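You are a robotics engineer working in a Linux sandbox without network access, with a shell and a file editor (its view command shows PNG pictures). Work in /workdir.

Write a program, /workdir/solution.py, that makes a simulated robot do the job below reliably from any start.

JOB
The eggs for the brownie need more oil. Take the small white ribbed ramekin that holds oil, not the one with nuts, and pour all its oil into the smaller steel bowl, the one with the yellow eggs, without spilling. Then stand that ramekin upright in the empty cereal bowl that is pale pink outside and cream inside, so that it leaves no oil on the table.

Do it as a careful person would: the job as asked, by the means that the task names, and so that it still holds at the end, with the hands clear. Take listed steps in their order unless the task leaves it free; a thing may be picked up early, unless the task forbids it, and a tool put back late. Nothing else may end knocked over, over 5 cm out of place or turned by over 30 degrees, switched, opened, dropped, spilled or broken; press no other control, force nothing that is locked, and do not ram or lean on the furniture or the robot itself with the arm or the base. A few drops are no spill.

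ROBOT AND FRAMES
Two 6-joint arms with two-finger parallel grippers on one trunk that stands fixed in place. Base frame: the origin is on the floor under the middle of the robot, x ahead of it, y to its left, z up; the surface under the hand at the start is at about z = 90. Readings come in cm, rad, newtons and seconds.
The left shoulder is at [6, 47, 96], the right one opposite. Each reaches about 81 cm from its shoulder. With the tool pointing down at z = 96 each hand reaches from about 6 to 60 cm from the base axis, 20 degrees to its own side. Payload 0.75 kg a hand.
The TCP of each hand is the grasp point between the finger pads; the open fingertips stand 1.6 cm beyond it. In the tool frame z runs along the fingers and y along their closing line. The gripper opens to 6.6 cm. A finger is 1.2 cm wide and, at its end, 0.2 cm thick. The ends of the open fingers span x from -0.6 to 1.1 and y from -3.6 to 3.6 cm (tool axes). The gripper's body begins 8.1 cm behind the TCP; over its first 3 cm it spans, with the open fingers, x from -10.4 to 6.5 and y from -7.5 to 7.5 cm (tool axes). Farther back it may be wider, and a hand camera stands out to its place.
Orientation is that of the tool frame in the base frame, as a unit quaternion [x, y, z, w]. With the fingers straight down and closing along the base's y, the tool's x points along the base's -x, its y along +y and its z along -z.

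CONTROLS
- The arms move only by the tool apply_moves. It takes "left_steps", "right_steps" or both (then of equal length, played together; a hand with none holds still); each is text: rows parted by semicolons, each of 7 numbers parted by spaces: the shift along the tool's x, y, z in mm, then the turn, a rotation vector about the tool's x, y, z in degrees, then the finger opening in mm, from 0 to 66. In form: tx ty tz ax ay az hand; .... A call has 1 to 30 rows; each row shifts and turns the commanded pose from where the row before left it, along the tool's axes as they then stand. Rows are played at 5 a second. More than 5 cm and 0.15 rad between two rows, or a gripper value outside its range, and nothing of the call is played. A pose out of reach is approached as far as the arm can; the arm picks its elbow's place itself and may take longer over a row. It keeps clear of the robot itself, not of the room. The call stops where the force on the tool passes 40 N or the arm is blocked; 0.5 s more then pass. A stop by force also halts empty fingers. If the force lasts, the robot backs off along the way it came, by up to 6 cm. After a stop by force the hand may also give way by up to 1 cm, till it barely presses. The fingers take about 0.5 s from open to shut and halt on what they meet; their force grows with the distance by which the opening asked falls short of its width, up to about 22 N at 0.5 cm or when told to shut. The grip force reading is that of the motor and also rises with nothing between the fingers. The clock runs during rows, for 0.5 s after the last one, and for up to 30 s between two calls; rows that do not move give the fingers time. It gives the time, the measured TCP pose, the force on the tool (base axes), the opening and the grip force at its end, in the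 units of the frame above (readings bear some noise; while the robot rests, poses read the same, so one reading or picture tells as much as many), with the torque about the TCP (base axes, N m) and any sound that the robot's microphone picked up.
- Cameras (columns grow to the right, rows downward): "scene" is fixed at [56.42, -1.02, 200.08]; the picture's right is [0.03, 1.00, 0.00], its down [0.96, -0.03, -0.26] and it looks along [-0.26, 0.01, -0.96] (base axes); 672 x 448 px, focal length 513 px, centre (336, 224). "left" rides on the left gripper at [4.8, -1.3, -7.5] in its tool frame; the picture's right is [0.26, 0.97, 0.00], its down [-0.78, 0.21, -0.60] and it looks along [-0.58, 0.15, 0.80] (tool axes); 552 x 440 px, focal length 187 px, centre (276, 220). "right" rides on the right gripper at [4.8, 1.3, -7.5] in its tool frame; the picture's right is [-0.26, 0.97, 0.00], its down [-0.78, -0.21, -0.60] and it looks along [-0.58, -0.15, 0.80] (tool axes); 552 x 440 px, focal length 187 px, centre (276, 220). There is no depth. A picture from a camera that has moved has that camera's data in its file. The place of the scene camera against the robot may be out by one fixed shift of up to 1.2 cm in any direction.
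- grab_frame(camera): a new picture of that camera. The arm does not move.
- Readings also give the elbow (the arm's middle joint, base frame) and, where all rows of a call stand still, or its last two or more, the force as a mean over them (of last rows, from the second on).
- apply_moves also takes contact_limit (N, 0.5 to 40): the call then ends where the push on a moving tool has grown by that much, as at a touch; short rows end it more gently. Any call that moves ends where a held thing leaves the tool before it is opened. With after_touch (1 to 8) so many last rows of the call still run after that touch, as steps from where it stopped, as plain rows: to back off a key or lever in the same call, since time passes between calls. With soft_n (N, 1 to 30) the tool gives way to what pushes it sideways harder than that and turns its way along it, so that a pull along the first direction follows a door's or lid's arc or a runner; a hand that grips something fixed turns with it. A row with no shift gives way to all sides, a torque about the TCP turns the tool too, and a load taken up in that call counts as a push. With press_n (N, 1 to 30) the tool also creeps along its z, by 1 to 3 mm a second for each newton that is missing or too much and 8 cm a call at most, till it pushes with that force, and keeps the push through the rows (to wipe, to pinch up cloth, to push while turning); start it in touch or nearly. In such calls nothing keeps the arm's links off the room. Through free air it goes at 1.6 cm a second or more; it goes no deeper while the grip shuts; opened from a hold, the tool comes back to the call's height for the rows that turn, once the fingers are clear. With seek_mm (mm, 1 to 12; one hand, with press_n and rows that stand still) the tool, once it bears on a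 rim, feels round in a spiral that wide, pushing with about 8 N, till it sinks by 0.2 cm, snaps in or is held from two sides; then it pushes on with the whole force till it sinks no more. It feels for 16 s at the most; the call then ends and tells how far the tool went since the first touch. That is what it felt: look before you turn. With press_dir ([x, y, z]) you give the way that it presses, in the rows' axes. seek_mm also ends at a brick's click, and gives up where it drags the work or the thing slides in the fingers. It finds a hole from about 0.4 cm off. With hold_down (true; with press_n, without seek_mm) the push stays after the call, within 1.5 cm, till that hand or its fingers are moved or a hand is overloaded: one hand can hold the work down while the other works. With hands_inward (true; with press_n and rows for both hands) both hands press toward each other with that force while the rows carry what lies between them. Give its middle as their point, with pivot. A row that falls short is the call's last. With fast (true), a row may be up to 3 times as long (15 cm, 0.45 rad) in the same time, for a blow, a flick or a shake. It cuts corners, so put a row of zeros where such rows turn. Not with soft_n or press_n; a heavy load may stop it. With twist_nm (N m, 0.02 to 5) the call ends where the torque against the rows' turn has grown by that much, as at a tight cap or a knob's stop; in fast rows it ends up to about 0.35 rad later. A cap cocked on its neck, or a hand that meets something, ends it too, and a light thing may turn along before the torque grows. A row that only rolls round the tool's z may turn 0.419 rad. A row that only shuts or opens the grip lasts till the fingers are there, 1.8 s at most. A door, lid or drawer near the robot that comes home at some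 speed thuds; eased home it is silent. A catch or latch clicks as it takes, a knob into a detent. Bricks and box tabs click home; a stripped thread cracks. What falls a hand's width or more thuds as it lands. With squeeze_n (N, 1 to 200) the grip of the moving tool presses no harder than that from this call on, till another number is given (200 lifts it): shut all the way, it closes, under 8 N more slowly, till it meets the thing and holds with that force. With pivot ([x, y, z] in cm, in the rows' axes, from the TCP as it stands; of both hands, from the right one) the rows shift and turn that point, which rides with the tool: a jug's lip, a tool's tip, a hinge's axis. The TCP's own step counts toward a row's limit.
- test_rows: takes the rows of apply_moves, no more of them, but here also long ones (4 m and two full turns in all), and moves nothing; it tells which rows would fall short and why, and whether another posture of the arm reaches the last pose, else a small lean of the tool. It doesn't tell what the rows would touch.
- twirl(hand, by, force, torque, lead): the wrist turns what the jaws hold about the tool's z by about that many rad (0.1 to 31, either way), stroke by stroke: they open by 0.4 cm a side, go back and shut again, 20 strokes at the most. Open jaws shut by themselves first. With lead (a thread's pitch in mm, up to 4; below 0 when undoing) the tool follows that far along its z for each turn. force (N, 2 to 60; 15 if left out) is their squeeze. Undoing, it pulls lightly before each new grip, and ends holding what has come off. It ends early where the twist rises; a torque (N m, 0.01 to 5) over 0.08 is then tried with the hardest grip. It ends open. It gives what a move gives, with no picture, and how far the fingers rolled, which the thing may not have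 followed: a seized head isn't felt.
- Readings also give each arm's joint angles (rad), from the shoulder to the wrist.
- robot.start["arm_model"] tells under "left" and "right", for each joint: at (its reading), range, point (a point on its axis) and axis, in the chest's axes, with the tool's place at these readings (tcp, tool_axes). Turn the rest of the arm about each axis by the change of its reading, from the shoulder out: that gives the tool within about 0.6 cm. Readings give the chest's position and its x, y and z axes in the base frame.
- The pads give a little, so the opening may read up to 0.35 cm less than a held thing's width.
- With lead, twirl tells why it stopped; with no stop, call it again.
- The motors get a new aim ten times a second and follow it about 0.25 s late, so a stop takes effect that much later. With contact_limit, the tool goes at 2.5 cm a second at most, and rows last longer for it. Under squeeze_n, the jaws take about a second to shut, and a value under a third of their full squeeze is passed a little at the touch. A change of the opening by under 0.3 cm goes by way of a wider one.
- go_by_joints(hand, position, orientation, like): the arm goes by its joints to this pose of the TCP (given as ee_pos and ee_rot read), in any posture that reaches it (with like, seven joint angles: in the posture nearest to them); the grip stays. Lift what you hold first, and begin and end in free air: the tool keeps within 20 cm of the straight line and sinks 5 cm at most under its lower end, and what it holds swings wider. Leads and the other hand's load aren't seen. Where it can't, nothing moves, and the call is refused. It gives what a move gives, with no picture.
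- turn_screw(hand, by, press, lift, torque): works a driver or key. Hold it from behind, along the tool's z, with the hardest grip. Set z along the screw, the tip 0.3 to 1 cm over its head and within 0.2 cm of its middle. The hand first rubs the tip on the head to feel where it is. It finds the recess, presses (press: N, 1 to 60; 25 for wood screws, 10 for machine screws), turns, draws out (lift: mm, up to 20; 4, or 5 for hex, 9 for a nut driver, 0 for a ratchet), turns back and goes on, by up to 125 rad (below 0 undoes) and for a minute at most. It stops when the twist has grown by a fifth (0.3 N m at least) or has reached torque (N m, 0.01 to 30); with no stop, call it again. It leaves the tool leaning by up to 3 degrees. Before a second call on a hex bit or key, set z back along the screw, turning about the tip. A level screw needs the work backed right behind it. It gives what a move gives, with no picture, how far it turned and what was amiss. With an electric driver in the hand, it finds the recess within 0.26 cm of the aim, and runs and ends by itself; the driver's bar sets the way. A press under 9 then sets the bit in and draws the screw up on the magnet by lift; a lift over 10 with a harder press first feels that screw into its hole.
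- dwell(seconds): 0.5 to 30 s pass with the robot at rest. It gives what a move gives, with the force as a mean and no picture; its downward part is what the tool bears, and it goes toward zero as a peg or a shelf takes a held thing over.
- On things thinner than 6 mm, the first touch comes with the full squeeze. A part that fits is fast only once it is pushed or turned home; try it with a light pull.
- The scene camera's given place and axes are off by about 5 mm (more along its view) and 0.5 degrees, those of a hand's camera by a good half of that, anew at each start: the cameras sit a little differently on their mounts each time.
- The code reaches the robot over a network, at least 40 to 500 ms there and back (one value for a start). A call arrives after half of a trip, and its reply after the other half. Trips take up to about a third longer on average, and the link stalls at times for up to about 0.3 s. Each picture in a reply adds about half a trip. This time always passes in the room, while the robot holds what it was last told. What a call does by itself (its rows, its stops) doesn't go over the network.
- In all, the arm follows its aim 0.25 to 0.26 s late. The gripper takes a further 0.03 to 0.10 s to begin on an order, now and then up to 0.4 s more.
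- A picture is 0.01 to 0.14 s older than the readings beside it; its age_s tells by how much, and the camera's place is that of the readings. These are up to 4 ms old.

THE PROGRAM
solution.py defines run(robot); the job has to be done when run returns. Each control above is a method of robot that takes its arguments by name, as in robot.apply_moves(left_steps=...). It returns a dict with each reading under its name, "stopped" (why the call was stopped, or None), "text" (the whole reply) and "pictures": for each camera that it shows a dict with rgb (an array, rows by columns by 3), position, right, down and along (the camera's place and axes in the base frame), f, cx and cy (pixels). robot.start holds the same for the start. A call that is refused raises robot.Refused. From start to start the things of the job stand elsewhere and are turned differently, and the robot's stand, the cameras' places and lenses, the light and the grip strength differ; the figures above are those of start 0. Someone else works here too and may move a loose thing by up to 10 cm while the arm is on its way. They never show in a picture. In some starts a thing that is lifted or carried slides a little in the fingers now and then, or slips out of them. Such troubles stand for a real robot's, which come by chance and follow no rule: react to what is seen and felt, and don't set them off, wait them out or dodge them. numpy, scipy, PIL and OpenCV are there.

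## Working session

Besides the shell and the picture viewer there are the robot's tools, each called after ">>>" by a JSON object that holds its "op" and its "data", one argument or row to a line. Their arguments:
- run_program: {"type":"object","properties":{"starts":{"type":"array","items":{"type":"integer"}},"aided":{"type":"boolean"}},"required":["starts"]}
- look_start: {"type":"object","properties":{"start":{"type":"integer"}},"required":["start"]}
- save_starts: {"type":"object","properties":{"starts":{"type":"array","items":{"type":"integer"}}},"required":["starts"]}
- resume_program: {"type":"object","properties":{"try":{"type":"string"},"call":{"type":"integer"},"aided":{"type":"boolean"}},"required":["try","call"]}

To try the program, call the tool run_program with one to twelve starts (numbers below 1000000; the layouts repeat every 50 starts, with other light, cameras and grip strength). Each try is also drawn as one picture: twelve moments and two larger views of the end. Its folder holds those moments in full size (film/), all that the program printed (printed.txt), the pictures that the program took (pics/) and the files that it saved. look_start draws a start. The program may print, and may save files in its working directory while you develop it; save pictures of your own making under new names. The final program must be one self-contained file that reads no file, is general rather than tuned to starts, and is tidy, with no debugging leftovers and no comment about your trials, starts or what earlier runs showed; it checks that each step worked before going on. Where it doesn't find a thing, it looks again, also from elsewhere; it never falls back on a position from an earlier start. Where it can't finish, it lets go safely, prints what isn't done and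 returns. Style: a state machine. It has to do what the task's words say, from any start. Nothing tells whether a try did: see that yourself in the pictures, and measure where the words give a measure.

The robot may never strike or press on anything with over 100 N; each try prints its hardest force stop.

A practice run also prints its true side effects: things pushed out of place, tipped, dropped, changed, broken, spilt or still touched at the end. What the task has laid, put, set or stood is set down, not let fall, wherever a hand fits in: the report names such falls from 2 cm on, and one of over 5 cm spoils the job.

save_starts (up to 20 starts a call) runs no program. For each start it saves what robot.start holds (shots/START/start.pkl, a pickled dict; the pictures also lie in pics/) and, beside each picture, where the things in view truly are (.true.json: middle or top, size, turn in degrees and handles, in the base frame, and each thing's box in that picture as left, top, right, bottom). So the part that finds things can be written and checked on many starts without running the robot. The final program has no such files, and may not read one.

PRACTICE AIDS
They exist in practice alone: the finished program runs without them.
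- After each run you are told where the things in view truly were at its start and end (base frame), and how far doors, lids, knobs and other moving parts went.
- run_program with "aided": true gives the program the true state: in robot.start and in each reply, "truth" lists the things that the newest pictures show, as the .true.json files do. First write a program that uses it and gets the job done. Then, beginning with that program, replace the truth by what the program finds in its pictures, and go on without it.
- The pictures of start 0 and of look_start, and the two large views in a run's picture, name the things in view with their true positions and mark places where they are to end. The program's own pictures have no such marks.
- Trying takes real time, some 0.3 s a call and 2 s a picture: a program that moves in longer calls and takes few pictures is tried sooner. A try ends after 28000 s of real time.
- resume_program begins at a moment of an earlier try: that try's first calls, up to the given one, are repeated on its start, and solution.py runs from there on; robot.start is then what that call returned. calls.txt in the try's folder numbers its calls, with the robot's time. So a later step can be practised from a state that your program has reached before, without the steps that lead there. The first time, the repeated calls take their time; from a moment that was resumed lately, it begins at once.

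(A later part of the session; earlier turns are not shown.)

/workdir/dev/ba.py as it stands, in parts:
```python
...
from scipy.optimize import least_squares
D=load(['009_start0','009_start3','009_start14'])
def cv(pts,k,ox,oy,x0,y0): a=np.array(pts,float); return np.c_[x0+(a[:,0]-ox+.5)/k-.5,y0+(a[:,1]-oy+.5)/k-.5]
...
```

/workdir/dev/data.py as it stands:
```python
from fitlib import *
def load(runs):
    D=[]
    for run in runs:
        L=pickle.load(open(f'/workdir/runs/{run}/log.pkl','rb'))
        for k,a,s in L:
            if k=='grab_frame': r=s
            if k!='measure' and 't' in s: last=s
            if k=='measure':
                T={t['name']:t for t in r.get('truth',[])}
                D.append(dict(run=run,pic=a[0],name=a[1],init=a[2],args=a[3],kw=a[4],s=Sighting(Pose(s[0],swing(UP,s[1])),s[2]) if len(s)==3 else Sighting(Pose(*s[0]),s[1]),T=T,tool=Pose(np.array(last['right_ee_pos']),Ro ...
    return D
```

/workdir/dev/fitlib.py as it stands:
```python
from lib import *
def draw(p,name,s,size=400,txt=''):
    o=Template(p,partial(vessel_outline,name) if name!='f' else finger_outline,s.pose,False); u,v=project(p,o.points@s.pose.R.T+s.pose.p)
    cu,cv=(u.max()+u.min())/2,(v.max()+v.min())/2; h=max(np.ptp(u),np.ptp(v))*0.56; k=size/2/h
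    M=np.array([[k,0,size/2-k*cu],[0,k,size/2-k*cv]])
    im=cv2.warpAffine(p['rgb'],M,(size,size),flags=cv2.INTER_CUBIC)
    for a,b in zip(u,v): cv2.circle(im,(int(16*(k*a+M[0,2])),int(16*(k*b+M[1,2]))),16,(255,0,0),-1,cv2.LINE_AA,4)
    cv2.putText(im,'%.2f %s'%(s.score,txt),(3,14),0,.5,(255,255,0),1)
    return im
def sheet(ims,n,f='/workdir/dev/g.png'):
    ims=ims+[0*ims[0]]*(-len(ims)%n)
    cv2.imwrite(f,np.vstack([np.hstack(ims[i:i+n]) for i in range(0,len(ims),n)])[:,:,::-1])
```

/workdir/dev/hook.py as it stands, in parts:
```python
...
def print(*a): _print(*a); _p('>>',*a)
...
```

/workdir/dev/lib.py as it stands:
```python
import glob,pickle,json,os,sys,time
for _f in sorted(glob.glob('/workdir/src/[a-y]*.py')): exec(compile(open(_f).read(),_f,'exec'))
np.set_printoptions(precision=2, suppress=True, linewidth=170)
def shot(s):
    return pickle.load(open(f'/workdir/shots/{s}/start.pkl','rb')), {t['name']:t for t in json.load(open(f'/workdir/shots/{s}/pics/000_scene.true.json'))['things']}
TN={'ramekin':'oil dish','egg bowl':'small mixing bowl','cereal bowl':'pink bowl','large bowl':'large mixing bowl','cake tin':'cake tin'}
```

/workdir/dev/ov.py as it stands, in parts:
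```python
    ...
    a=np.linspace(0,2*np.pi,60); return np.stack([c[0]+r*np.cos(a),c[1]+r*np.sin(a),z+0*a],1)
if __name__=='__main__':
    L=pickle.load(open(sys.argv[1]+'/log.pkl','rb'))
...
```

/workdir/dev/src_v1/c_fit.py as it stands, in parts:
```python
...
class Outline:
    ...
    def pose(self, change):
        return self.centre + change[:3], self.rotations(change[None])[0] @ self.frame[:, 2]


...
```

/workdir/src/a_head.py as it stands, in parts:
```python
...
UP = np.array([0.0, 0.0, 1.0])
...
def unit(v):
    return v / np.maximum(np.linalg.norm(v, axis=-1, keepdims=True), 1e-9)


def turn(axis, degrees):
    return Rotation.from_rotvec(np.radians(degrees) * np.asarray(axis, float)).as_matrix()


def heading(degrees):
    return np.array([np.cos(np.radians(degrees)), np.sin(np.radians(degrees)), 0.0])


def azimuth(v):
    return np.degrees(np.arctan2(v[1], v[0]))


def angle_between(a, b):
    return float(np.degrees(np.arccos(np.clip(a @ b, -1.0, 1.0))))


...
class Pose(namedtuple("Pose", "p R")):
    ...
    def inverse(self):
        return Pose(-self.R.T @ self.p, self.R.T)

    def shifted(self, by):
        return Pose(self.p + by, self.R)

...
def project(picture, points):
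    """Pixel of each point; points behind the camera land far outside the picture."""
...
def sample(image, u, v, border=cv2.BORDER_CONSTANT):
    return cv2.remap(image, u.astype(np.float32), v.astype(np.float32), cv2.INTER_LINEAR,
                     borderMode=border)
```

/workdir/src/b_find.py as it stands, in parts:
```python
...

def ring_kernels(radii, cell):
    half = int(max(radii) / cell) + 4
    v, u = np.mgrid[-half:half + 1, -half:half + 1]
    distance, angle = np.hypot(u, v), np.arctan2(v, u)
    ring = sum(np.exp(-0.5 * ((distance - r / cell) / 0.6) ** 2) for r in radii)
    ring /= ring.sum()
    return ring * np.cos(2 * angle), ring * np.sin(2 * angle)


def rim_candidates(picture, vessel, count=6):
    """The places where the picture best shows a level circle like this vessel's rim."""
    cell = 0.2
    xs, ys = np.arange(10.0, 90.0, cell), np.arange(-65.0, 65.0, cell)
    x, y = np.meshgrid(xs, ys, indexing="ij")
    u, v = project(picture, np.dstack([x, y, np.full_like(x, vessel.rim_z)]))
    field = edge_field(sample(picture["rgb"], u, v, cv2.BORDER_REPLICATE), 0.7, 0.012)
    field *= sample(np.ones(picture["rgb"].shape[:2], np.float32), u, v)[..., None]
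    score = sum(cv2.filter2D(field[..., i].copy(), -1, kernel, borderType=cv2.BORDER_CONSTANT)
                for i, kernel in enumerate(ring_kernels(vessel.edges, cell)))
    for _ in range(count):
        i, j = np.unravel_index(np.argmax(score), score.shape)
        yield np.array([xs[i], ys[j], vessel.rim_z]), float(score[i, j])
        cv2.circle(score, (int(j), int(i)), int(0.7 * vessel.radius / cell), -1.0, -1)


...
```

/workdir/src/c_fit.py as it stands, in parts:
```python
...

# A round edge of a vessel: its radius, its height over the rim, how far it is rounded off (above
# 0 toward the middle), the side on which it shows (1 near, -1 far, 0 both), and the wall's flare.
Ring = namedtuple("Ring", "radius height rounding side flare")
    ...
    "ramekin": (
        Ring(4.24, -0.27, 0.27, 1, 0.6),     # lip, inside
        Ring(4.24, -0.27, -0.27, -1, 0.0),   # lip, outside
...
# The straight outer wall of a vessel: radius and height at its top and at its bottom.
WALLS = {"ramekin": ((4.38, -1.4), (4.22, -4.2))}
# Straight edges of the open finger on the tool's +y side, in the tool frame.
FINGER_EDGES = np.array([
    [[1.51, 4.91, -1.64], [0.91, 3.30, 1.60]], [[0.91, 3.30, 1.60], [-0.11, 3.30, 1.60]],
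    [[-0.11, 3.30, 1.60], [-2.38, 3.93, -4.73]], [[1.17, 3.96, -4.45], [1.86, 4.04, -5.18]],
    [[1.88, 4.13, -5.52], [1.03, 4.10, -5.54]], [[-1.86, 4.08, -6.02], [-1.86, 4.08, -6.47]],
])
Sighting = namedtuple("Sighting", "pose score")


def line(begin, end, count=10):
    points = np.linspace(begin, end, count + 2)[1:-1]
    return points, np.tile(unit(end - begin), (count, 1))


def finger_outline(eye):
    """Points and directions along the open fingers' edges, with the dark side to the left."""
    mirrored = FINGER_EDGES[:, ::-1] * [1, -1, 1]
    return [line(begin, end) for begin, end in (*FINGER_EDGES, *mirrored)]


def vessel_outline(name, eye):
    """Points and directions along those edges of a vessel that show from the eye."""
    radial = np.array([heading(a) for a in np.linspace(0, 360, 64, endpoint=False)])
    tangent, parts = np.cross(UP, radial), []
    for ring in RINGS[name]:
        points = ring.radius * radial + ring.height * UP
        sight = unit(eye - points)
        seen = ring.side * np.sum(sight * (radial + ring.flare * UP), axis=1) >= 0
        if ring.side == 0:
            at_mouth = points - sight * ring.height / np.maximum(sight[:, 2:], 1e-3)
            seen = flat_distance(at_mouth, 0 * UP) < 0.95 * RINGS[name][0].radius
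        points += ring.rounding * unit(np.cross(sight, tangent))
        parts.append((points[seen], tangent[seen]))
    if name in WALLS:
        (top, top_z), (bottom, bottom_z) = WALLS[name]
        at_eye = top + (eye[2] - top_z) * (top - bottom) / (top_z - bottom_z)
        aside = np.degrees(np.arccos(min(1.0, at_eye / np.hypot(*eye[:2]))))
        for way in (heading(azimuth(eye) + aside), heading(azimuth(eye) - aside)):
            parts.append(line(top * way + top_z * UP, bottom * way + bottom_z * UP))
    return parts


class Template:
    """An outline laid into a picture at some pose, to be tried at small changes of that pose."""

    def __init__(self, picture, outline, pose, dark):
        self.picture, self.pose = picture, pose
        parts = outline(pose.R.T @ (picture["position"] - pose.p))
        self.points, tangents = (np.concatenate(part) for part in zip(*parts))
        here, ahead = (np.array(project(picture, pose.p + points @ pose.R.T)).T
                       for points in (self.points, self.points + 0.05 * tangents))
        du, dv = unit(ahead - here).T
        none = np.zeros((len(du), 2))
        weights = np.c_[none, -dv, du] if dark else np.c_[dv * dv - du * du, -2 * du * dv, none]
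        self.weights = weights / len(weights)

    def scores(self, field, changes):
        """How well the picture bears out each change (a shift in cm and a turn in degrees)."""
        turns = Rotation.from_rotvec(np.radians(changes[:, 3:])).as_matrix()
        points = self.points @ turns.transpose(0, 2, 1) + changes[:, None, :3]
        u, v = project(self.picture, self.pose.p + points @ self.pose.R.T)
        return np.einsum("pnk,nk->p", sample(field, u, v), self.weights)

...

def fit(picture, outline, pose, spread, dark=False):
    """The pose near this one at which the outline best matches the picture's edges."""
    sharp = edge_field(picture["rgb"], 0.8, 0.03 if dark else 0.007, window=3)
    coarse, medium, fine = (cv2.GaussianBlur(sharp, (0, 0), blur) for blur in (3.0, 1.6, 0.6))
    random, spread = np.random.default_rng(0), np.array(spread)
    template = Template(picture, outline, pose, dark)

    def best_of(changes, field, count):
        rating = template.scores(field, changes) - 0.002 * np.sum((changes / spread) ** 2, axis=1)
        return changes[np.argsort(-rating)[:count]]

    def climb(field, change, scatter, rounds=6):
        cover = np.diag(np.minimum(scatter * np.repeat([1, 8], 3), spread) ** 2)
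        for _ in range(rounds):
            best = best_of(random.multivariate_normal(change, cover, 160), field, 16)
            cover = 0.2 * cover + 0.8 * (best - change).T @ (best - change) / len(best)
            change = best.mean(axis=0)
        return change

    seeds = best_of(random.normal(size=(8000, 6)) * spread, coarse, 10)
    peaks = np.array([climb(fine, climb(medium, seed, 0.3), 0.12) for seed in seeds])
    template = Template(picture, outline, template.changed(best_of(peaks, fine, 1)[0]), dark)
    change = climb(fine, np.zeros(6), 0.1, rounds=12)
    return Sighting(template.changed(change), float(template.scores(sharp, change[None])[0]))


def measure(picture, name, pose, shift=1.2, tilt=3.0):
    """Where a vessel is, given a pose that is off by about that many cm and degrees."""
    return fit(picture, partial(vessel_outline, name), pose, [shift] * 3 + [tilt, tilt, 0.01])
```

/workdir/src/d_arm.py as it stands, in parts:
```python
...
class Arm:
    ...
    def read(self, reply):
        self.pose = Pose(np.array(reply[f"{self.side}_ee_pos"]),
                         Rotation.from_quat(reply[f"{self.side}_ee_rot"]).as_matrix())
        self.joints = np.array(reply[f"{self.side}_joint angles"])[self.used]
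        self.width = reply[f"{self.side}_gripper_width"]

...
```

```bash
cd /workdir && python3 - <<'E'
s=open('src/c_fit.py').read()
i=s.index('        Ring(4.24, -0.27, 0.27'); j=s.index('    ),\n    "cereal')
s=s[:i]+'''        Ring(4.22, -0.28, 0.28, 1, 0.3),     # lip, inside
        Ring(4.28, -0.17, -0.17, -1, 0.0),   # lip, outside
        Ring(4.41, -0.91, 0.0, 1, 0.0),      # collar
        Ring(4.32, -4.56, 0.0, 1, 0.0),      # foot
'''+s[j:]
s=s.replace('((4.38, -1.4), (4.22, -4.2))','((4.35, -1.2), (4.33, -4.3))')
open('src/c_fit.py','w').write(s)
E
cd dev; nproc; cat > t_var.py <<'E'
from data import *
import lib
from multiprocessing import Pool
cv2.setNumThreads(0)
D=load(['009_start0','009_start3','009_start14']); GT={k:Pose(*v) for k,v in pickle.load(open('gt.pkl','rb')).items()}
def cam(p): return Pose(np.array(p['position']),np.array([p['right'],p['down'],p['along']]).T)
for k,idx in ((12,[5,6,7,8,9,10,11,14]),(28,[22,24,25,26,27,30]),(44,[42,43,46])):
    for i in idx: GT[i]=cam(D[i]['pic'])@cam(D[k]['pic']).inverse()@GT[k]
GT[16]=GT[18]=GT[17]; GT[32]=GT[34]=GT[33]; GT[2]=GT[1]
def mk(soft,win,bp):
    def edge_field(rgb,blur,softness,window=1):
        rgb = np.log(rgb.astype(np.float32) + 25.0); grey = rgb.mean(axis=2)
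        slopes = []
        for channel, sigma, gain in ((grey, blur, 1.0),(rgb[..., 0] - rgb[..., 1], blur + 0.5, 1.5),(grey - rgb[..., 2], blur + 0.5, 2.0)):
            smooth = (cv2.GaussianBlur(channel, (0, 0), sigma)-(cv2.GaussianBlur(channel,(0,0),bp) if bp else 0)) * (gain / 32.0)
            slopes.append((cv2.Scharr(smooth, -1, 1, 0), cv2.Scharr(smooth, -1, 0, 1)))
        uu = sum(gu * gu for gu, _ in slopes); vv = sum(gv * gv for _, gv in slopes); uv = sum(gu * gv for gu, gv in slopes)
        total = cv2.dilate(uu + vv,np.ones((win,win))) + soft ** 2; root = np.sqrt(total)
        return np.dstack([(uu - vv) / total, 2 * uv / total, slopes[0][0] / root, slopes[0][1] / root])
    return edge_field
def ev(v):
    lib.edge_field=mk(*v); out=[]; rng=np.random.default_rng(1)
    for k in sorted(GT):
      for rep in range(2):
        held=D[k]['w']<1; sh,ti=(.5,5) if held else (1.,3)
        s=measure(D[k]['pic'],'ramekin',GT[k]@Pose(rng.normal(size=3)*sh*.6,turn(rng.normal(size=3),ti*.6)),sh,ti); Q=GT[k].inverse()@s.pose
        out.append((k,held,np.linalg.norm(Q.p),angle_between(Q.R[:,2],UP),s.score))
    o=np.array(out); h=o[:,1]>0
    return v,'held',o[h,2:].mean(0),'free',o[~h,2:].mean(0),'min sc %.2f'%o[:,4].min(),'bad',o[(o[:,2]>.45)|(o[:,3]>3),0].astype(int)
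if __name__=='__main__':
    for r in Pool(4).imap(ev,[(s,w,b) for s in (.004,.008,.016) for w in (1,3) for b in (0,3,6)]): print(*r)
E
OMP_NUM_THREADS=1 OPENBLAS_NUM_THREADS=1 python3 t_var.py
```

```text
2
(0.004, 1, 0) held [0.31 1.8  0.62] free [0.51 3.68 0.74] min sc 0.56 bad [ 1  1  7  7 11 16 16 17 17 18 18 22 22 27 27 28 28 30 32 32 33 33 34 34 43 43 46 46]
(0.004, 1, 3) held [0.35 1.88 0.61] free [0.49 3.62 0.7 ] min sc 0.57 bad [ 1  1  8  9 10 10 12 12 16 16 17 17 18 22 22 27 28 32 32 33 34 46]
(0.004, 1, 6) held [0.5  2.7  0.61] free [0.58 4.74 0.73] min sc 0.55 bad [ 1  1  2  5  6 10 11 12 12 14 14 16 16 17 17 18 18 22 22 26 27 27 28 30 30 32 32 33 33 34 34 42 42 43 44 46 46]
(0.004, 3, 0) held [0.37 1.81 0.4 ] free [0.59 3.72 0.5 ] min sc 0.35 bad [ 1  1  5  6  7  7 16 16 17 17 18 18 25 27 27 28 28 30 30 32 32 33 33 34 34 42 43 43]
(0.004, 3, 3) held [0.36 1.67 0.39] free [0.5  2.75 0.47] min sc 0.33 bad [ 1  1  9  9 10 10 11 12 12 14 16 16 17 18 22 22 24 27 28 32 32 34 46]
(0.004, 3, 6) held [0.54 2.15 0.39] free [0.65 4.22 0.49] min sc 0.34 bad [ 0  0  1  1  2  2  5  5  6  6  7  7  9 10 10 11 11 12 12 14 14 16 16 17 17 18 18 22 22 24 26 27 27 28 28 30 32 32 33 33 34 34 42 42 44 46 46]
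(0.008, 1, 0) held [0.29 1.69 0.6 ] free [0.51 3.57 0.71] min sc 0.53 bad [ 1  1  7  7 11 16 16 17 17 18 18 22 22 27 27 28 28 30 32 32 33 33 34 34 43 43 46]
(0.008, 1, 3) held [0.31 1.74 0.56] free [0.53 3.34 0.65] min sc 0.51 bad [ 1 10 10 12 12 16 16 17 17 18 22 22 27 28 32 32 33 34 46]
(0.008, 1, 6) held [0.44 2.53 0.57] free [0.59 4.44 0.69] min sc 0.49 bad [ 1  1  5  6 12 12 14 14 16 16 17 17 18 18 22 22 27 27 28 30 30 32 32 33 33 34 34 42 43 43 46]
(0.008, 3, 0) held [0.32 1.72 0.4 ] free [0.55 3.44 0.48] min sc 0.34 bad [ 1  1  5  5  6  7  7 11 16 16 17 17 18 18 27 28 28 30 32 32 33 33 34 34]
(0.008, 3, 3) held [0.35 1.81 0.37] free [0.54 2.91 0.45] min sc 0.32 bad [ 1  1  7  9  9 10 10 12 12 14 16 16 17 17 18 22 22 24 28 32 32 33 34 46]
(0.008, 3, 6) held [0.51 2.13 0.38] free [0.63 4.16 0.48] min sc 0.34 bad [ 0  0  1  1  2  2  5  5  6  6  7  7  9 10 11 11 12 12 14 16 16 17 17 18 18 22 22 24 27 27 28 28 32 32 33 33 34 34 42 44 44 46 46]
(0.016, 1, 0) held [0.25 1.48 0.55] free [0.52 3.17 0.65] min sc 0.49 bad [ 1  5 16 16 17 17 18 18 22 22 27 27 28 30 32 32 33 33 34 34 43 43 46]
(0.016, 1, 3) held [0.26 1.75 0.49] free [0.51 2.11 0.57] min sc 0.40 bad [ 6 12 16 16 17 17 22 22 27 32 32 34 34 43 46]
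(0.016, 1, 6) held [0.37 2.23 0.51] free [0.62 3.65 0.6 ] min sc 0.43 bad [ 1  1  6  7  7 12 14 14 16 16 17 17 18 22 22 27 27 28 30 30 32 32 33 33 34 34 42 43 43 46]
(0.016, 3, 0) held [0.29 1.77 0.38] free [0.61 3.17 0.46] min sc 0.33 bad [ 1  1  5  5  6  7  7 11 16 16 17 17 18 18 27 28 30 32 32 33 33 34 34]
(0.016, 3, 3) held [0.29 1.58 0.34] free [0.59 2.38 0.41] min sc 0.29 bad [ 0  0  1  6  7 12 14 16 16 17 17 22 27 32 32 33 33 34 46]
(0.016, 3, 6) held [0.42 1.91 0.35] free [0.63 4.06 0.44] min sc 0.31 bad [ 0  0  1  1  2  2  6  7  7 11 12 12 14 16 16 17 17 18 18 22 22 27 27 28 28 30 30 32 32 33 33 34 34 46]
```

```bash
cd /workdir/dev && cat > t_prof.py <<'E'
from t_var import *
# edge profiles along the normal of each ring at the labelled poses
R=dict(inN=Ring(4.22,-.28,.28,1,.3),inF=Ring(4.22,-.28,.28,-1,.3),out=Ring(4.28,-.17,-.17,-1,0),col=Ring(4.41,-.91,0,1,0),foot=Ring(4.32,-4.56,0,1,0),oil=Ring(4.01,-3.23,0,-1,.9))
rows=[]
for k in (0,1,17,33,12,28,44,5,22):
    p=D[k]['pic']; Q=GT[k]; eye=Q.R.T@(p['position']-Q.p); row=[]
    Q=Q@Pose(np.zeros(3),turn(UP,azimuth(eye)))
    for n,r in R.items():
        Q2=Q@Pose(np.zeros(3),turn(UP,180*(r.side>0))); RINGS['x']=(r,); (P,T),=vessel_outline('x',Q2.R.T@(p['position']-Q.p))
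        ii=np.linspace(0,len(P)-1,100); P,T=(np.array([np.interp(ii,range(len(a)),c) for c in a.T]).T for a in (P,T))
        U,V=(np.array(project(p,Q2.p+X@Q2.R.T)).T for X in (P,P+.05*T)); d=unit(V-U); N=np.c_[-d[:,1],d[:,0]]
        W=U[None]+np.linspace(-12,12,121)[:,None,None]*N[None]; im=sample(p['rgb'],W[...,0],W[...,1]).astype('f'); im=np.clip((im-np.median(im))*2+128,0,255).astype(np.uint8)
        im=cv2.resize(im,(240,121)); im[60,::12]=(255,0,0); im[0]=im[:,0]=255; row.append(im)
    rows+=row
sheet(rows,6)
E
python3 t_prof.py
```

```text
(no output)
```

View /workdir/dev/g.png

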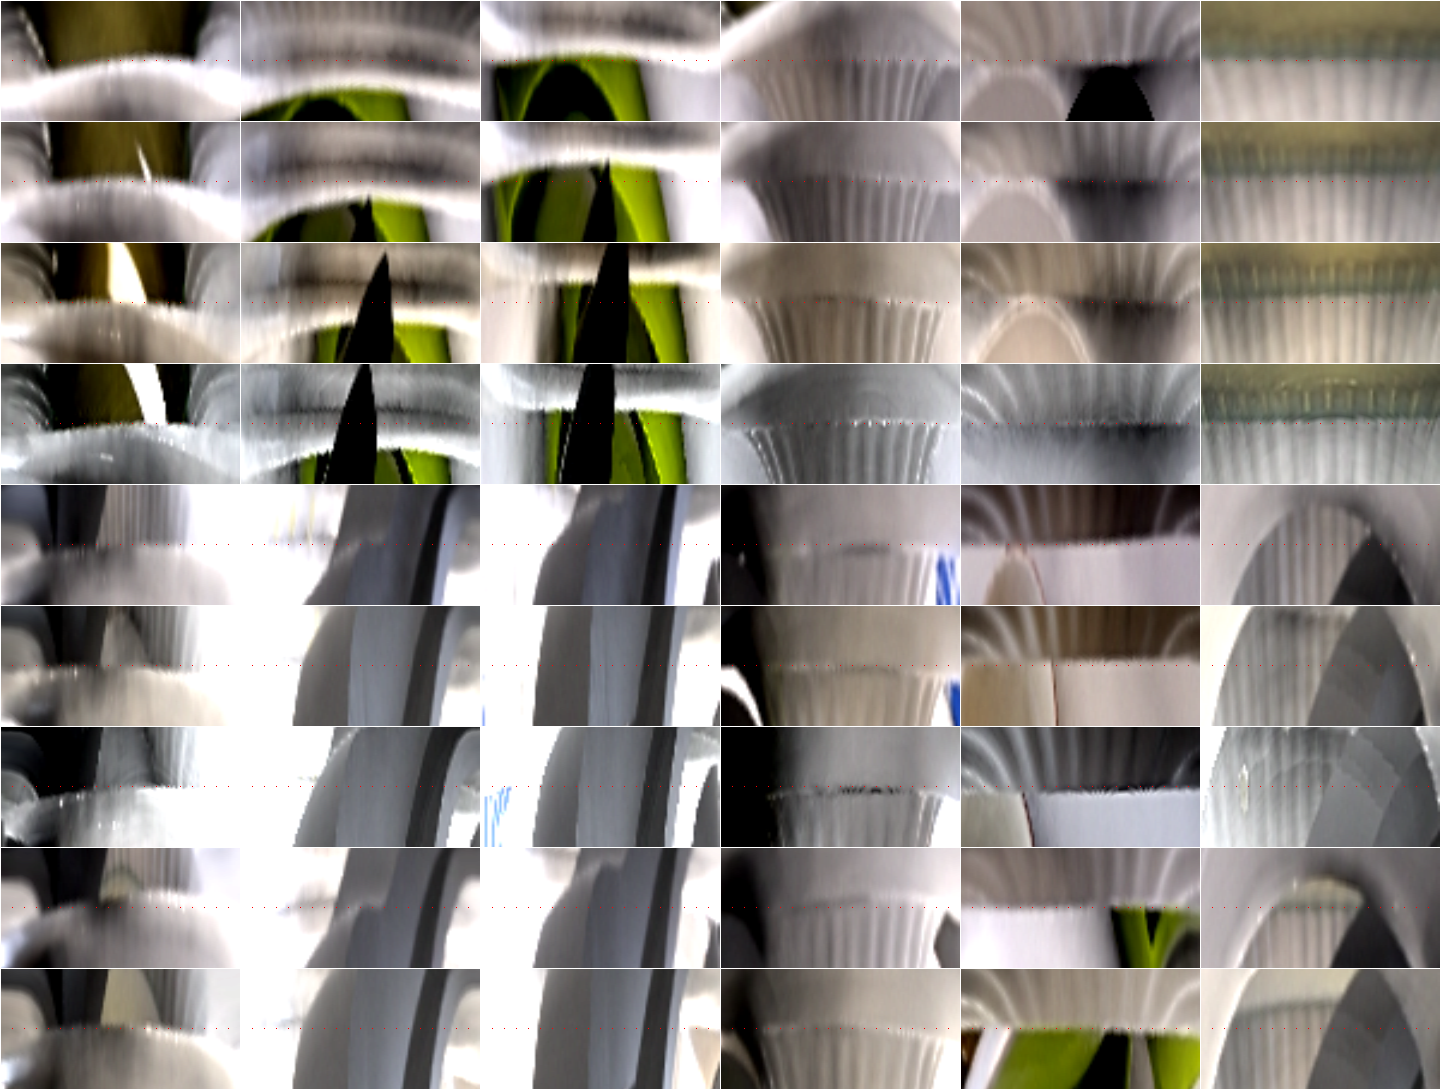

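```bash
cd /workdir && python3 - <<'E'
s=open('src/c_fit.py').read()
i=s.index('# A round edge'); j=s.index('# Straight edges of the open')
s=s[:i]+'''# An arc of a vessel's outline: its radius, its height over the rim, how far it is rounded off
# (above 0 toward the middle), its span in degrees either way from the point nearest the camera,
# its shade (1 darker within, -1 lighter within, 0 either) and how many points stand for each half.
Arc = namedtuple("Arc", "radius height rounding span shade count")
NEAR_LIP = Arc(4.22, -0.28, 0.28, (0, 50), 1, 16)
FAR_LIP = Arc(4.15, -0.05, 0.10, (60, 180), 1, 10)
OUTER_LIP = Arc(4.28, -0.17, -0.17, (62, 180), 0, 16)
COLLAR = Arc(4.41, -0.91, 0.0, (0, 45), 0, 10)
FOOT = Arc(4.32, -4.56, 0.0, (0, 55), -1, 14)
OIL = Arc(4.01, -3.23, 0.0, (100, 180), 1, 12)
OUTLINES = {
    "full ramekin": (NEAR_LIP, FAR_LIP, OUTER_LIP, COLLAR, FOOT, OIL),
    "empty ramekin": (NEAR_LIP, FAR_LIP, OUTER_LIP, COLLAR, FOOT),
    "held ramekin": (NEAR_LIP, OUTER_LIP._replace(span=(58, 130)), COLLAR,
                     FOOT._replace(span=(0, 62), shade=0, count=20)),
    "cereal bowl": (Arc(6.55, -0.15, 0.15, (0, 70), 0, 12), Arc(6.55, -0.15, -0.15, (70, 180), 0, 20),
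                    Arc(3.06, -5.28, 0.0, (60, 180), 0, 20)),
}
'''+s[j:]
i=s.index('def line('); j=s.index('    def scores(')
s=s[:i]+'''def finger_outline(eye):
    """Points along the open fingers' edges, each with its direction and shade."""
    for begin, end in (*FINGER_EDGES, *FINGER_EDGES[:, ::-1] * [1, -1, 1]):
        for point in np.linspace(begin, end, 12)[1:-1]:
            yield point, unit(end - begin), 1


def vessel_outline(arcs, eye):
    """Points along the arcs as they show from the eye, each with its direction and shade."""
    for arc in arcs:
        half = np.linspace(*arc.span, 2 * arc.count + 1)[1::2]
        for angle in azimuth(eye) + np.r_[-half, half]:
            point, along = arc.radius * heading(angle) + arc.height * UP, heading(angle + 90)
            yield point + arc.rounding * unit(np.cross(eye - point, along)), along, arc.shade


class Template:
    """An outline laid into a picture at some pose, to be tried at small changes of that pose."""

    def __init__(self, picture, outline, pose):
        self.picture, self.pose = picture, pose
        eye = pose.R.T @ (picture["position"] - pose.p)
        self.points, along, shades = (np.array(part) for part in zip(*outline(eye)))
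        here, ahead = (np.array(project(picture, pose.p + points @ pose.R.T)).T
                       for points in (self.points, self.points + 0.05 * along))
        du, dv = unit(ahead - here).T
        either = shades == 0
        self.weights = np.c_[either * (dv * dv - du * du), either * -2 * du * dv,
                             shades * -dv, shades * du] / len(shades)

'''+s[j:]
s=s.replace(', dark)',')').replace('spread, dark=False)','spread, softness)').replace('0.03 if dark else 0.007','softness').replace('partial(vessel_outline, name), pose, [shift] * 3 + [tilt, tilt, 0.01])','partial(vessel_outline, OUTLINES[name]), pose, [shift] * 3 + [tilt, tilt, 0.01], 0.016)')
open('src/c_fit.py','w').write(s)
E
cd dev; sed -i "s/partial(vessel_outline,name) if name!='f' else finger_outline,s.pose,False/partial(vessel_outline,OUTLINES[name]) if name!='f' else finger_outline,s.pose/" fitlib.py
sed -i "s/measure(D\[k\]\['pic'\],'ramekin'/measure(D[k]['pic'],'held ramekin' if held else 'full ramekin' if D[k]['w']>6 else 'empty ramekin'/; s/Pool(4)/Pool(2)/; s/(.004,.008,.016)/(.008,.016,.03)/; s/(0,3,6)/(0,3)/" t_var.py; time OMP_NUM_THREADS=1 OPENBLAS_NUM_THREADS=1 python3 t_var.py
```

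```text
(0.008, 1, 0) held [0.37 2.16 0.68] free [0.66 2.54 0.63] min sc 0.44 bad [ 1  1  2  2  6  7 11 11 12 16 16 17 17 18 18 42 43 44 46]
(0.008, 1, 3) held [0.19 1.51 0.62] free [0.97 3.47 0.51] min sc 0.41 bad [ 0  0  1  1  2  5 16 16 17 18 18 26 32 32 33]
(0.008, 3, 0) held [0.5  3.17 0.49] free [0.62 2.24 0.47] min sc 0.30 bad [ 2  5  6  6  7  7 11 11 12 14 16 16 17 17 18 18 22 22 25 27 27 28 28 34 42 42 43]
(0.008, 3, 3) held [0.22 1.82 0.44] free [0.7  2.57 0.39] min sc 0.25 bad [ 0  0  1  2  2 16 16 17 18 18 22 22 25 26 26 27 32 32 43 43]
(0.016, 1, 0) held [0.34 1.91 0.63] free [0.68 2.15 0.6 ] min sc 0.42 bad [ 1  1  2  2  6  7 11 16 16 17 17 18 18 22 42 42 43 44]
(0.016, 1, 3) held [0.18 1.69 0.55] free [1.07 3.29 0.46] min sc 0.35 bad [ 0  0  1  1  2  2  5  5 16 16 17 18 22 26 26 32 32 33 33 42]
(0.016, 3, 0) held [0.44 2.78 0.47] free [0.58 1.92 0.45] min sc 0.28 bad [ 2  5  6  6  7 11 11 12 16 16 17 17 18 18 22 22 27 27 28 28 34 42 42 43]
(0.016, 3, 3) held [0.19 1.78 0.41] free [0.79 3.   0.36] min sc 0.27 bad [ 0  0  1  2  2 16 16 17 18 22 26 26 32 32 33 42 43 43]
(0.03, 1, 0) held [0.28 1.79 0.56] free [0.62 1.6  0.54] min sc 0.34 bad [ 1  1  2  2  5  6 12 16 16 17 17 18 18 22 22 27 27 42 42]
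(0.03, 1, 3) held [0.19 1.75 0.45] free [0.99 3.49 0.41] min sc 0.29 bad [ 0  0  1  1  2  2  5  5 16 16 17 18 22 26 26 27 32 32 33 33 42 42]
(0.03, 3, 0) held [0.39 2.62 0.43] free [0.5  1.33 0.42] min sc 0.24 bad [ 2  2  5  6  6 11 11 12 16 16 17 17 22 22 26 27 27 28 28 42 42 43]
(0.03, 3, 3) held [0.19 1.88 0.36] free [0.82 3.   0.34] min sc 0.24 bad [ 0  0  1  5 16 16 17 18 18 22 26 26 27 32 32 33 42 42 43]
real	1m27.320s
user	2m38.928s
sys	0m10.149s
```

```bash
cd /workdir/dev && cat > t_one.py <<'E'
from t_var import *
lib.edge_field=mk(*eval(sys.argv[1])); ims=[]
for k in map(int,sys.argv[2:]):
    held=D[k]['w']<1; n='held ramekin' if held else 'full ramekin' if D[k]['w']>6 else 'empty ramekin'
    for sh,ti in ((.03,.3),(.5,5) if held else (1,3)):
        s=measure(D[k]['pic'],n,GT[k],sh,ti); Q=GT[k].inverse()@s.pose; print(k,'%.2f'%s.score,Q.p,np.degrees(Q.R[:2,2])); ims.append(draw(D[k]['pic'],n,s,400,str(k)))
sheet(ims[::2]+ims[1::2],len(ims)//2)
E
python3 t_one.py .016,3,0 16 17 2 42
```

```text
16 0.17 [0.11 0.08 0.09] [0.13 0.28]
16 0.54 [ 0.07  0.17 -0.68] [-0.25 -0.28]
17 0.34 [ 0.16  0.   -0.17] [0.43 0.25]
17 0.37 [ 0.93  0.25 -0.48] [2.53 1.07]
2 0.30 [ 0.18  0.19 -0.03] [ 0.85 -0.15]
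2 0.37 [ 0.4   0.19 -0.16] [0.79 0.71]
42 0.48 [-0.05  0.06  0.02] [-0.08  0.79]
42 0.47 [ 0.46 -0.01 -0.68] [ 3.65 -1.62]
```

View /workdir/dev/g.png

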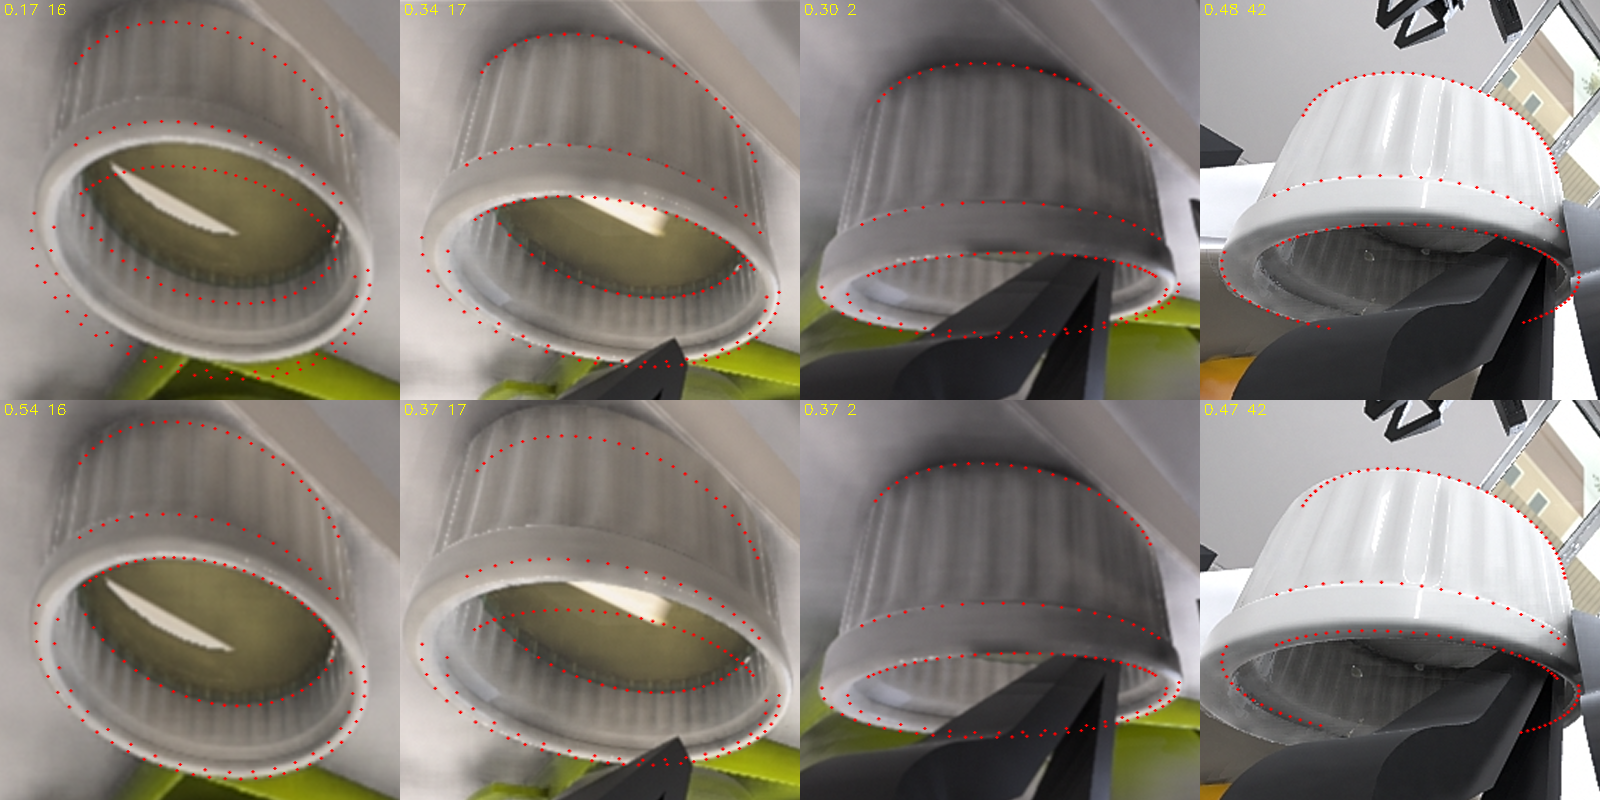

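```bash
cd /workdir && python3 - <<'E'
s=open('src/c_fit.py').read()
i=s.index('class Template'); 
s=s[:i]+'''def edge_maps(rgb, softness):
    """Maps of the sharp edges, one for each shade and direction, stacked top to bottom."""
    channels = contrast_channels(rgb)
    v, u = np.mgrid[-6:7, -6:7]
    strengths, shades = [], []
    for angle in np.arange(DIRECTIONS) * np.pi / DIRECTIONS:
        along, across = u * np.cos(angle) + v * np.sin(angle), v * np.cos(angle) - u * np.sin(angle)
        slope = across * np.exp(-0.5 * ((across / 0.9) ** 2 + (along / P_T) ** 2))
        flanks = np.exp(-0.5 * ((np.abs(across) - 3.0) ** 2 + along ** 2))
        rise = cv2.filter2D(channels, -1, slope / np.sum(slope * across))
        strength = np.linalg.norm(rise, axis=2)
        strength = np.maximum(strength - P_F * cv2.filter2D(strength, -1, flanks / flanks.sum()), 0.0)
        strengths.append(strength / (strength + softness))
        shades.append(np.sign(rise[..., 0]))
    strengths, shades = np.vstack(strengths), np.vstack(shades)
    return np.vstack([strengths * (shades < 0), strengths, strengths * (shades > 0)])

P_T, P_F, P_S = 2.5, 1.0, 0.008
class Template:
    """An outline laid into a picture at some pose, to be tried at small changes of that pose."""

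    def __init__(self, picture, outline, pose):
        self.picture, self.pose = picture, pose
        eye = pose.R.T @ (picture["position"] - pose.p)
        self.points, along, shades = (np.array(part) for part in zip(*outline(eye)))
        here, ahead = (np.array(project(picture, pose.p + points @ pose.R.T))
                       for points in (self.points, self.points + 0.05 * along))
        reverse, direction = np.divmod(np.round(azimuth(ahead - here) * DIRECTIONS / 180), DIRECTIONS)
        self.layers = (1 + np.where(reverse % 2, -shades, shades)) * DIRECTIONS + direction

    def scores(self, maps, changes):
        """How well the picture bears out each change (a shift in cm and a turn in degrees)."""
        points = self.points @ turn(changes[:, 3:], 1.0).transpose(0, 2, 1) + changes[:, None, :3]
        u, v = project(self.picture, self.pose.p + points @ self.pose.R.T)
        rows = len(self.picture["rgb"])
        return np.mean(sample(maps, u, v + self.layers * rows) * (v > 0) * (v < rows - 1), axis=1)

    def changed(self, change):
        return self.pose @ Pose(change[:3], turn(change[3:], 1.0))


def fit(picture, outline, pose, spread, softness):
    """The pose near this one at which the outline best matches the picture's edges."""
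    sharp = edge_maps(picture["rgb"], softness)
    coarse, medium, fine = (cv2.GaussianBlur(cv2.dilate(sharp, np.ones((size, size))), (0, 0), blur)
                            for size, blur in ((5, 2.5), (3, 1.4), (1, 1.0)))
    random, spread = np.random.default_rng(0), np.array(spread)
    template = Template(picture, outline, pose)

    def best_of(changes, maps, count):
        rating = template.scores(maps, changes) - 0.001 * np.sum((changes / spread) ** 2, axis=1)
        return changes[np.argsort(-rating)[:count]]

    def climb(maps, change, scatter, rounds=8):
        cover = np.diag(np.minimum(scatter * np.repeat([1, 8], 3), spread) ** 2)
        for _ in range(rounds):
            best = best_of(random.multivariate_normal(change, cover, 160), maps, 16)
            cover = 0.2 * cover + 0.8 * (best - change).T @ (best - change) / len(best)
            change = best.mean(axis=0)
        return change

    seeds = best_of(random.normal(size=(12000, 6)) * spread, coarse, 12)
    peaks = np.array([climb(fine, climb(medium, seed, 0.3), 0.12) for seed in seeds])
    template = Template(picture, outline, template.changed(best_of(peaks, fine, 1)[0]))
    change = climb(fine, np.zeros(6), 0.1, rounds=12)
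    return Sighting(template.changed(change), float(template.scores(sharp, change[None])[0]))


def measure(picture, name, pose, shift=1.2, tilt=3.0):
    """Where a vessel is, given a pose that is off by about that many cm and degrees."""
    outline = partial(vessel_outline, OUTLINES[name])
    return fit(picture, outline, pose, [shift, shift, shift, tilt, tilt, 0.01], softness=P_S)


'''
s=s.replace('Sighting = namedtuple','DIRECTIONS = 12\nSighting = namedtuple')
open('src/c_fit.py','w').write(s)
s=open('src/b_find.py').read()
i=s.index('def edge_field'); j=s.index('def ring_kernels')
s=s[:i]+'''def contrast_channels(rgb):
    """Brightness, redness and yellowness, on a scale that the exposure does not change."""
    rgb = np.log(rgb.astype(np.float32) + 25.0)
    grey = rgb.mean(axis=2)
    return np.dstack([grey, 1.2 * (rgb[..., 0] - rgb[..., 1]), 1.5 * (grey - rgb[..., 2])])


def edge_field(rgb):
    """The edge direction at each pixel as a doubled angle; faint and strong edges count alike."""
    smooth = cv2.GaussianBlur(contrast_channels(rgb), (0, 0), 0.8) / 32.0
    du, dv = cv2.Scharr(smooth, -1, 1, 0), cv2.Scharr(smooth, -1, 0, 1)
    uu, vv, uv = (product.sum(axis=2) for product in (du * du, dv * dv, du * dv))
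    return np.dstack([uu - vv, 2 * uv]) / (uu + vv + 0.012 ** 2)[..., None]


'''+s[j:]
s=s.replace('cv2.BORDER_REPLICATE), 0.7, 0.012)','cv2.BORDER_REPLICATE))')
open('src/b_find.py','w').write(s)
E
cd dev; python3 - <<'E'
s=open('t_var.py').read()
i=s.index('def mk('); j=s.index('def ev(')
s=s[:i]+'''_em=lib.edge_maps; _c={}
def em(rgb,soft):
    k=(id(rgb),soft,lib.P_T,lib.P_F)
    if k not in _c: _c.clear(); _c[k]=_em(rgb,soft)
    return _c[k]
lib.edge_maps=em
'''+s[j:]
s=s.replace('lib.edge_field=mk(*v)','lib.P_T,lib.P_F,lib.P_S=v').replace('GT[16]=GT[18]=GT[17]','GT[18]=GT[17]; GT[16]=GT[17].shifted([0,.1,-.4])')
s=s[:s.index('[(s,w,b)')]+'[(t,f,s) for t in (2.5,) for f in (.6,1.) for s in (.003,.008,.02)]): print(*r)\n'
open('t_var.py','w').write(s)
E
sed -i 's/lib.edge_field=mk(\*eval(sys.argv\[1\]))/lib.P_T,lib.P_F,lib.P_S=eval(sys.argv[1])/' t_one.py; time OMP_NUM_THREADS=1 OPENBLAS_NUM_THREADS=1 python3 t_var.py
```

```text
(2.5, 0.6, 0.003) held [0.2  1.33 0.8 ] free [0.41 1.16 0.7 ] min sc 0.59 bad [ 2  2  9  9 18]
(2.5, 0.6, 0.008) held [0.1  0.93 0.72] free [0.29 0.74 0.62] min sc 0.52 bad [18]
(2.5, 0.6, 0.02) held [0.11 1.   0.61] free [0.29 0.72 0.52] min sc 0.40 bad [ 5 18]
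(2.5, 1.0, 0.003) held [0.18 1.25 0.72] free [0.28 0.7  0.62] min sc 0.49 bad [ 9  9 18]
(2.5, 1.0, 0.008) held [0.1  0.96 0.64] free [0.28 0.7  0.55] min sc 0.41 bad [18]
(2.5, 1.0, 0.02) held [0.1  0.97 0.54] free [0.28 0.8  0.45] min sc 0.32 bad [18 18]
real	2m6.065s
user	3m35.912s
sys	0m28.648s
```

```bash
cd /workdir && sed -i 's/P_T, P_F, P_S = 2.5, 1.0, 0.008//; s/along \/ P_T/along \/ 2.5/; s/P_F \*/0.8 */; s/softness=P_S/softness=0.01/' src/c_fit.py && cd dev && python3 - <<'E'
from data import *
D=load(['009_start0','009_start3','009_start14']); ims=[]
for i,x0 in ((13,225),(29,225),(45,235)):
    im=D[i]['pic']['rgb'][0:180,x0:x0+195].astype('f'); im=np.clip((im-np.median(im))*2.5+150,0,255).astype(np.uint8)
    ims.append(cv2.resize(im,None,fx=3,fy=3,interpolation=cv2.INTER_CUBIC))
top=np.hstack(ims); ims=[]
for i,x0 in ((15,0),(31,20),(47,15)):
    im=D[i]['pic']['rgb'][0:200,x0:x0+292].astype('f'); im=np.clip((im-np.median(im))*2.5+150,0,255).astype(np.uint8)
    ims.append(cv2.resize(im,(585,400),interpolation=cv2.INTER_CUBIC))
sheet([np.vstack([top,np.hstack(ims)])],1)
E
```

```text
(no output)
```

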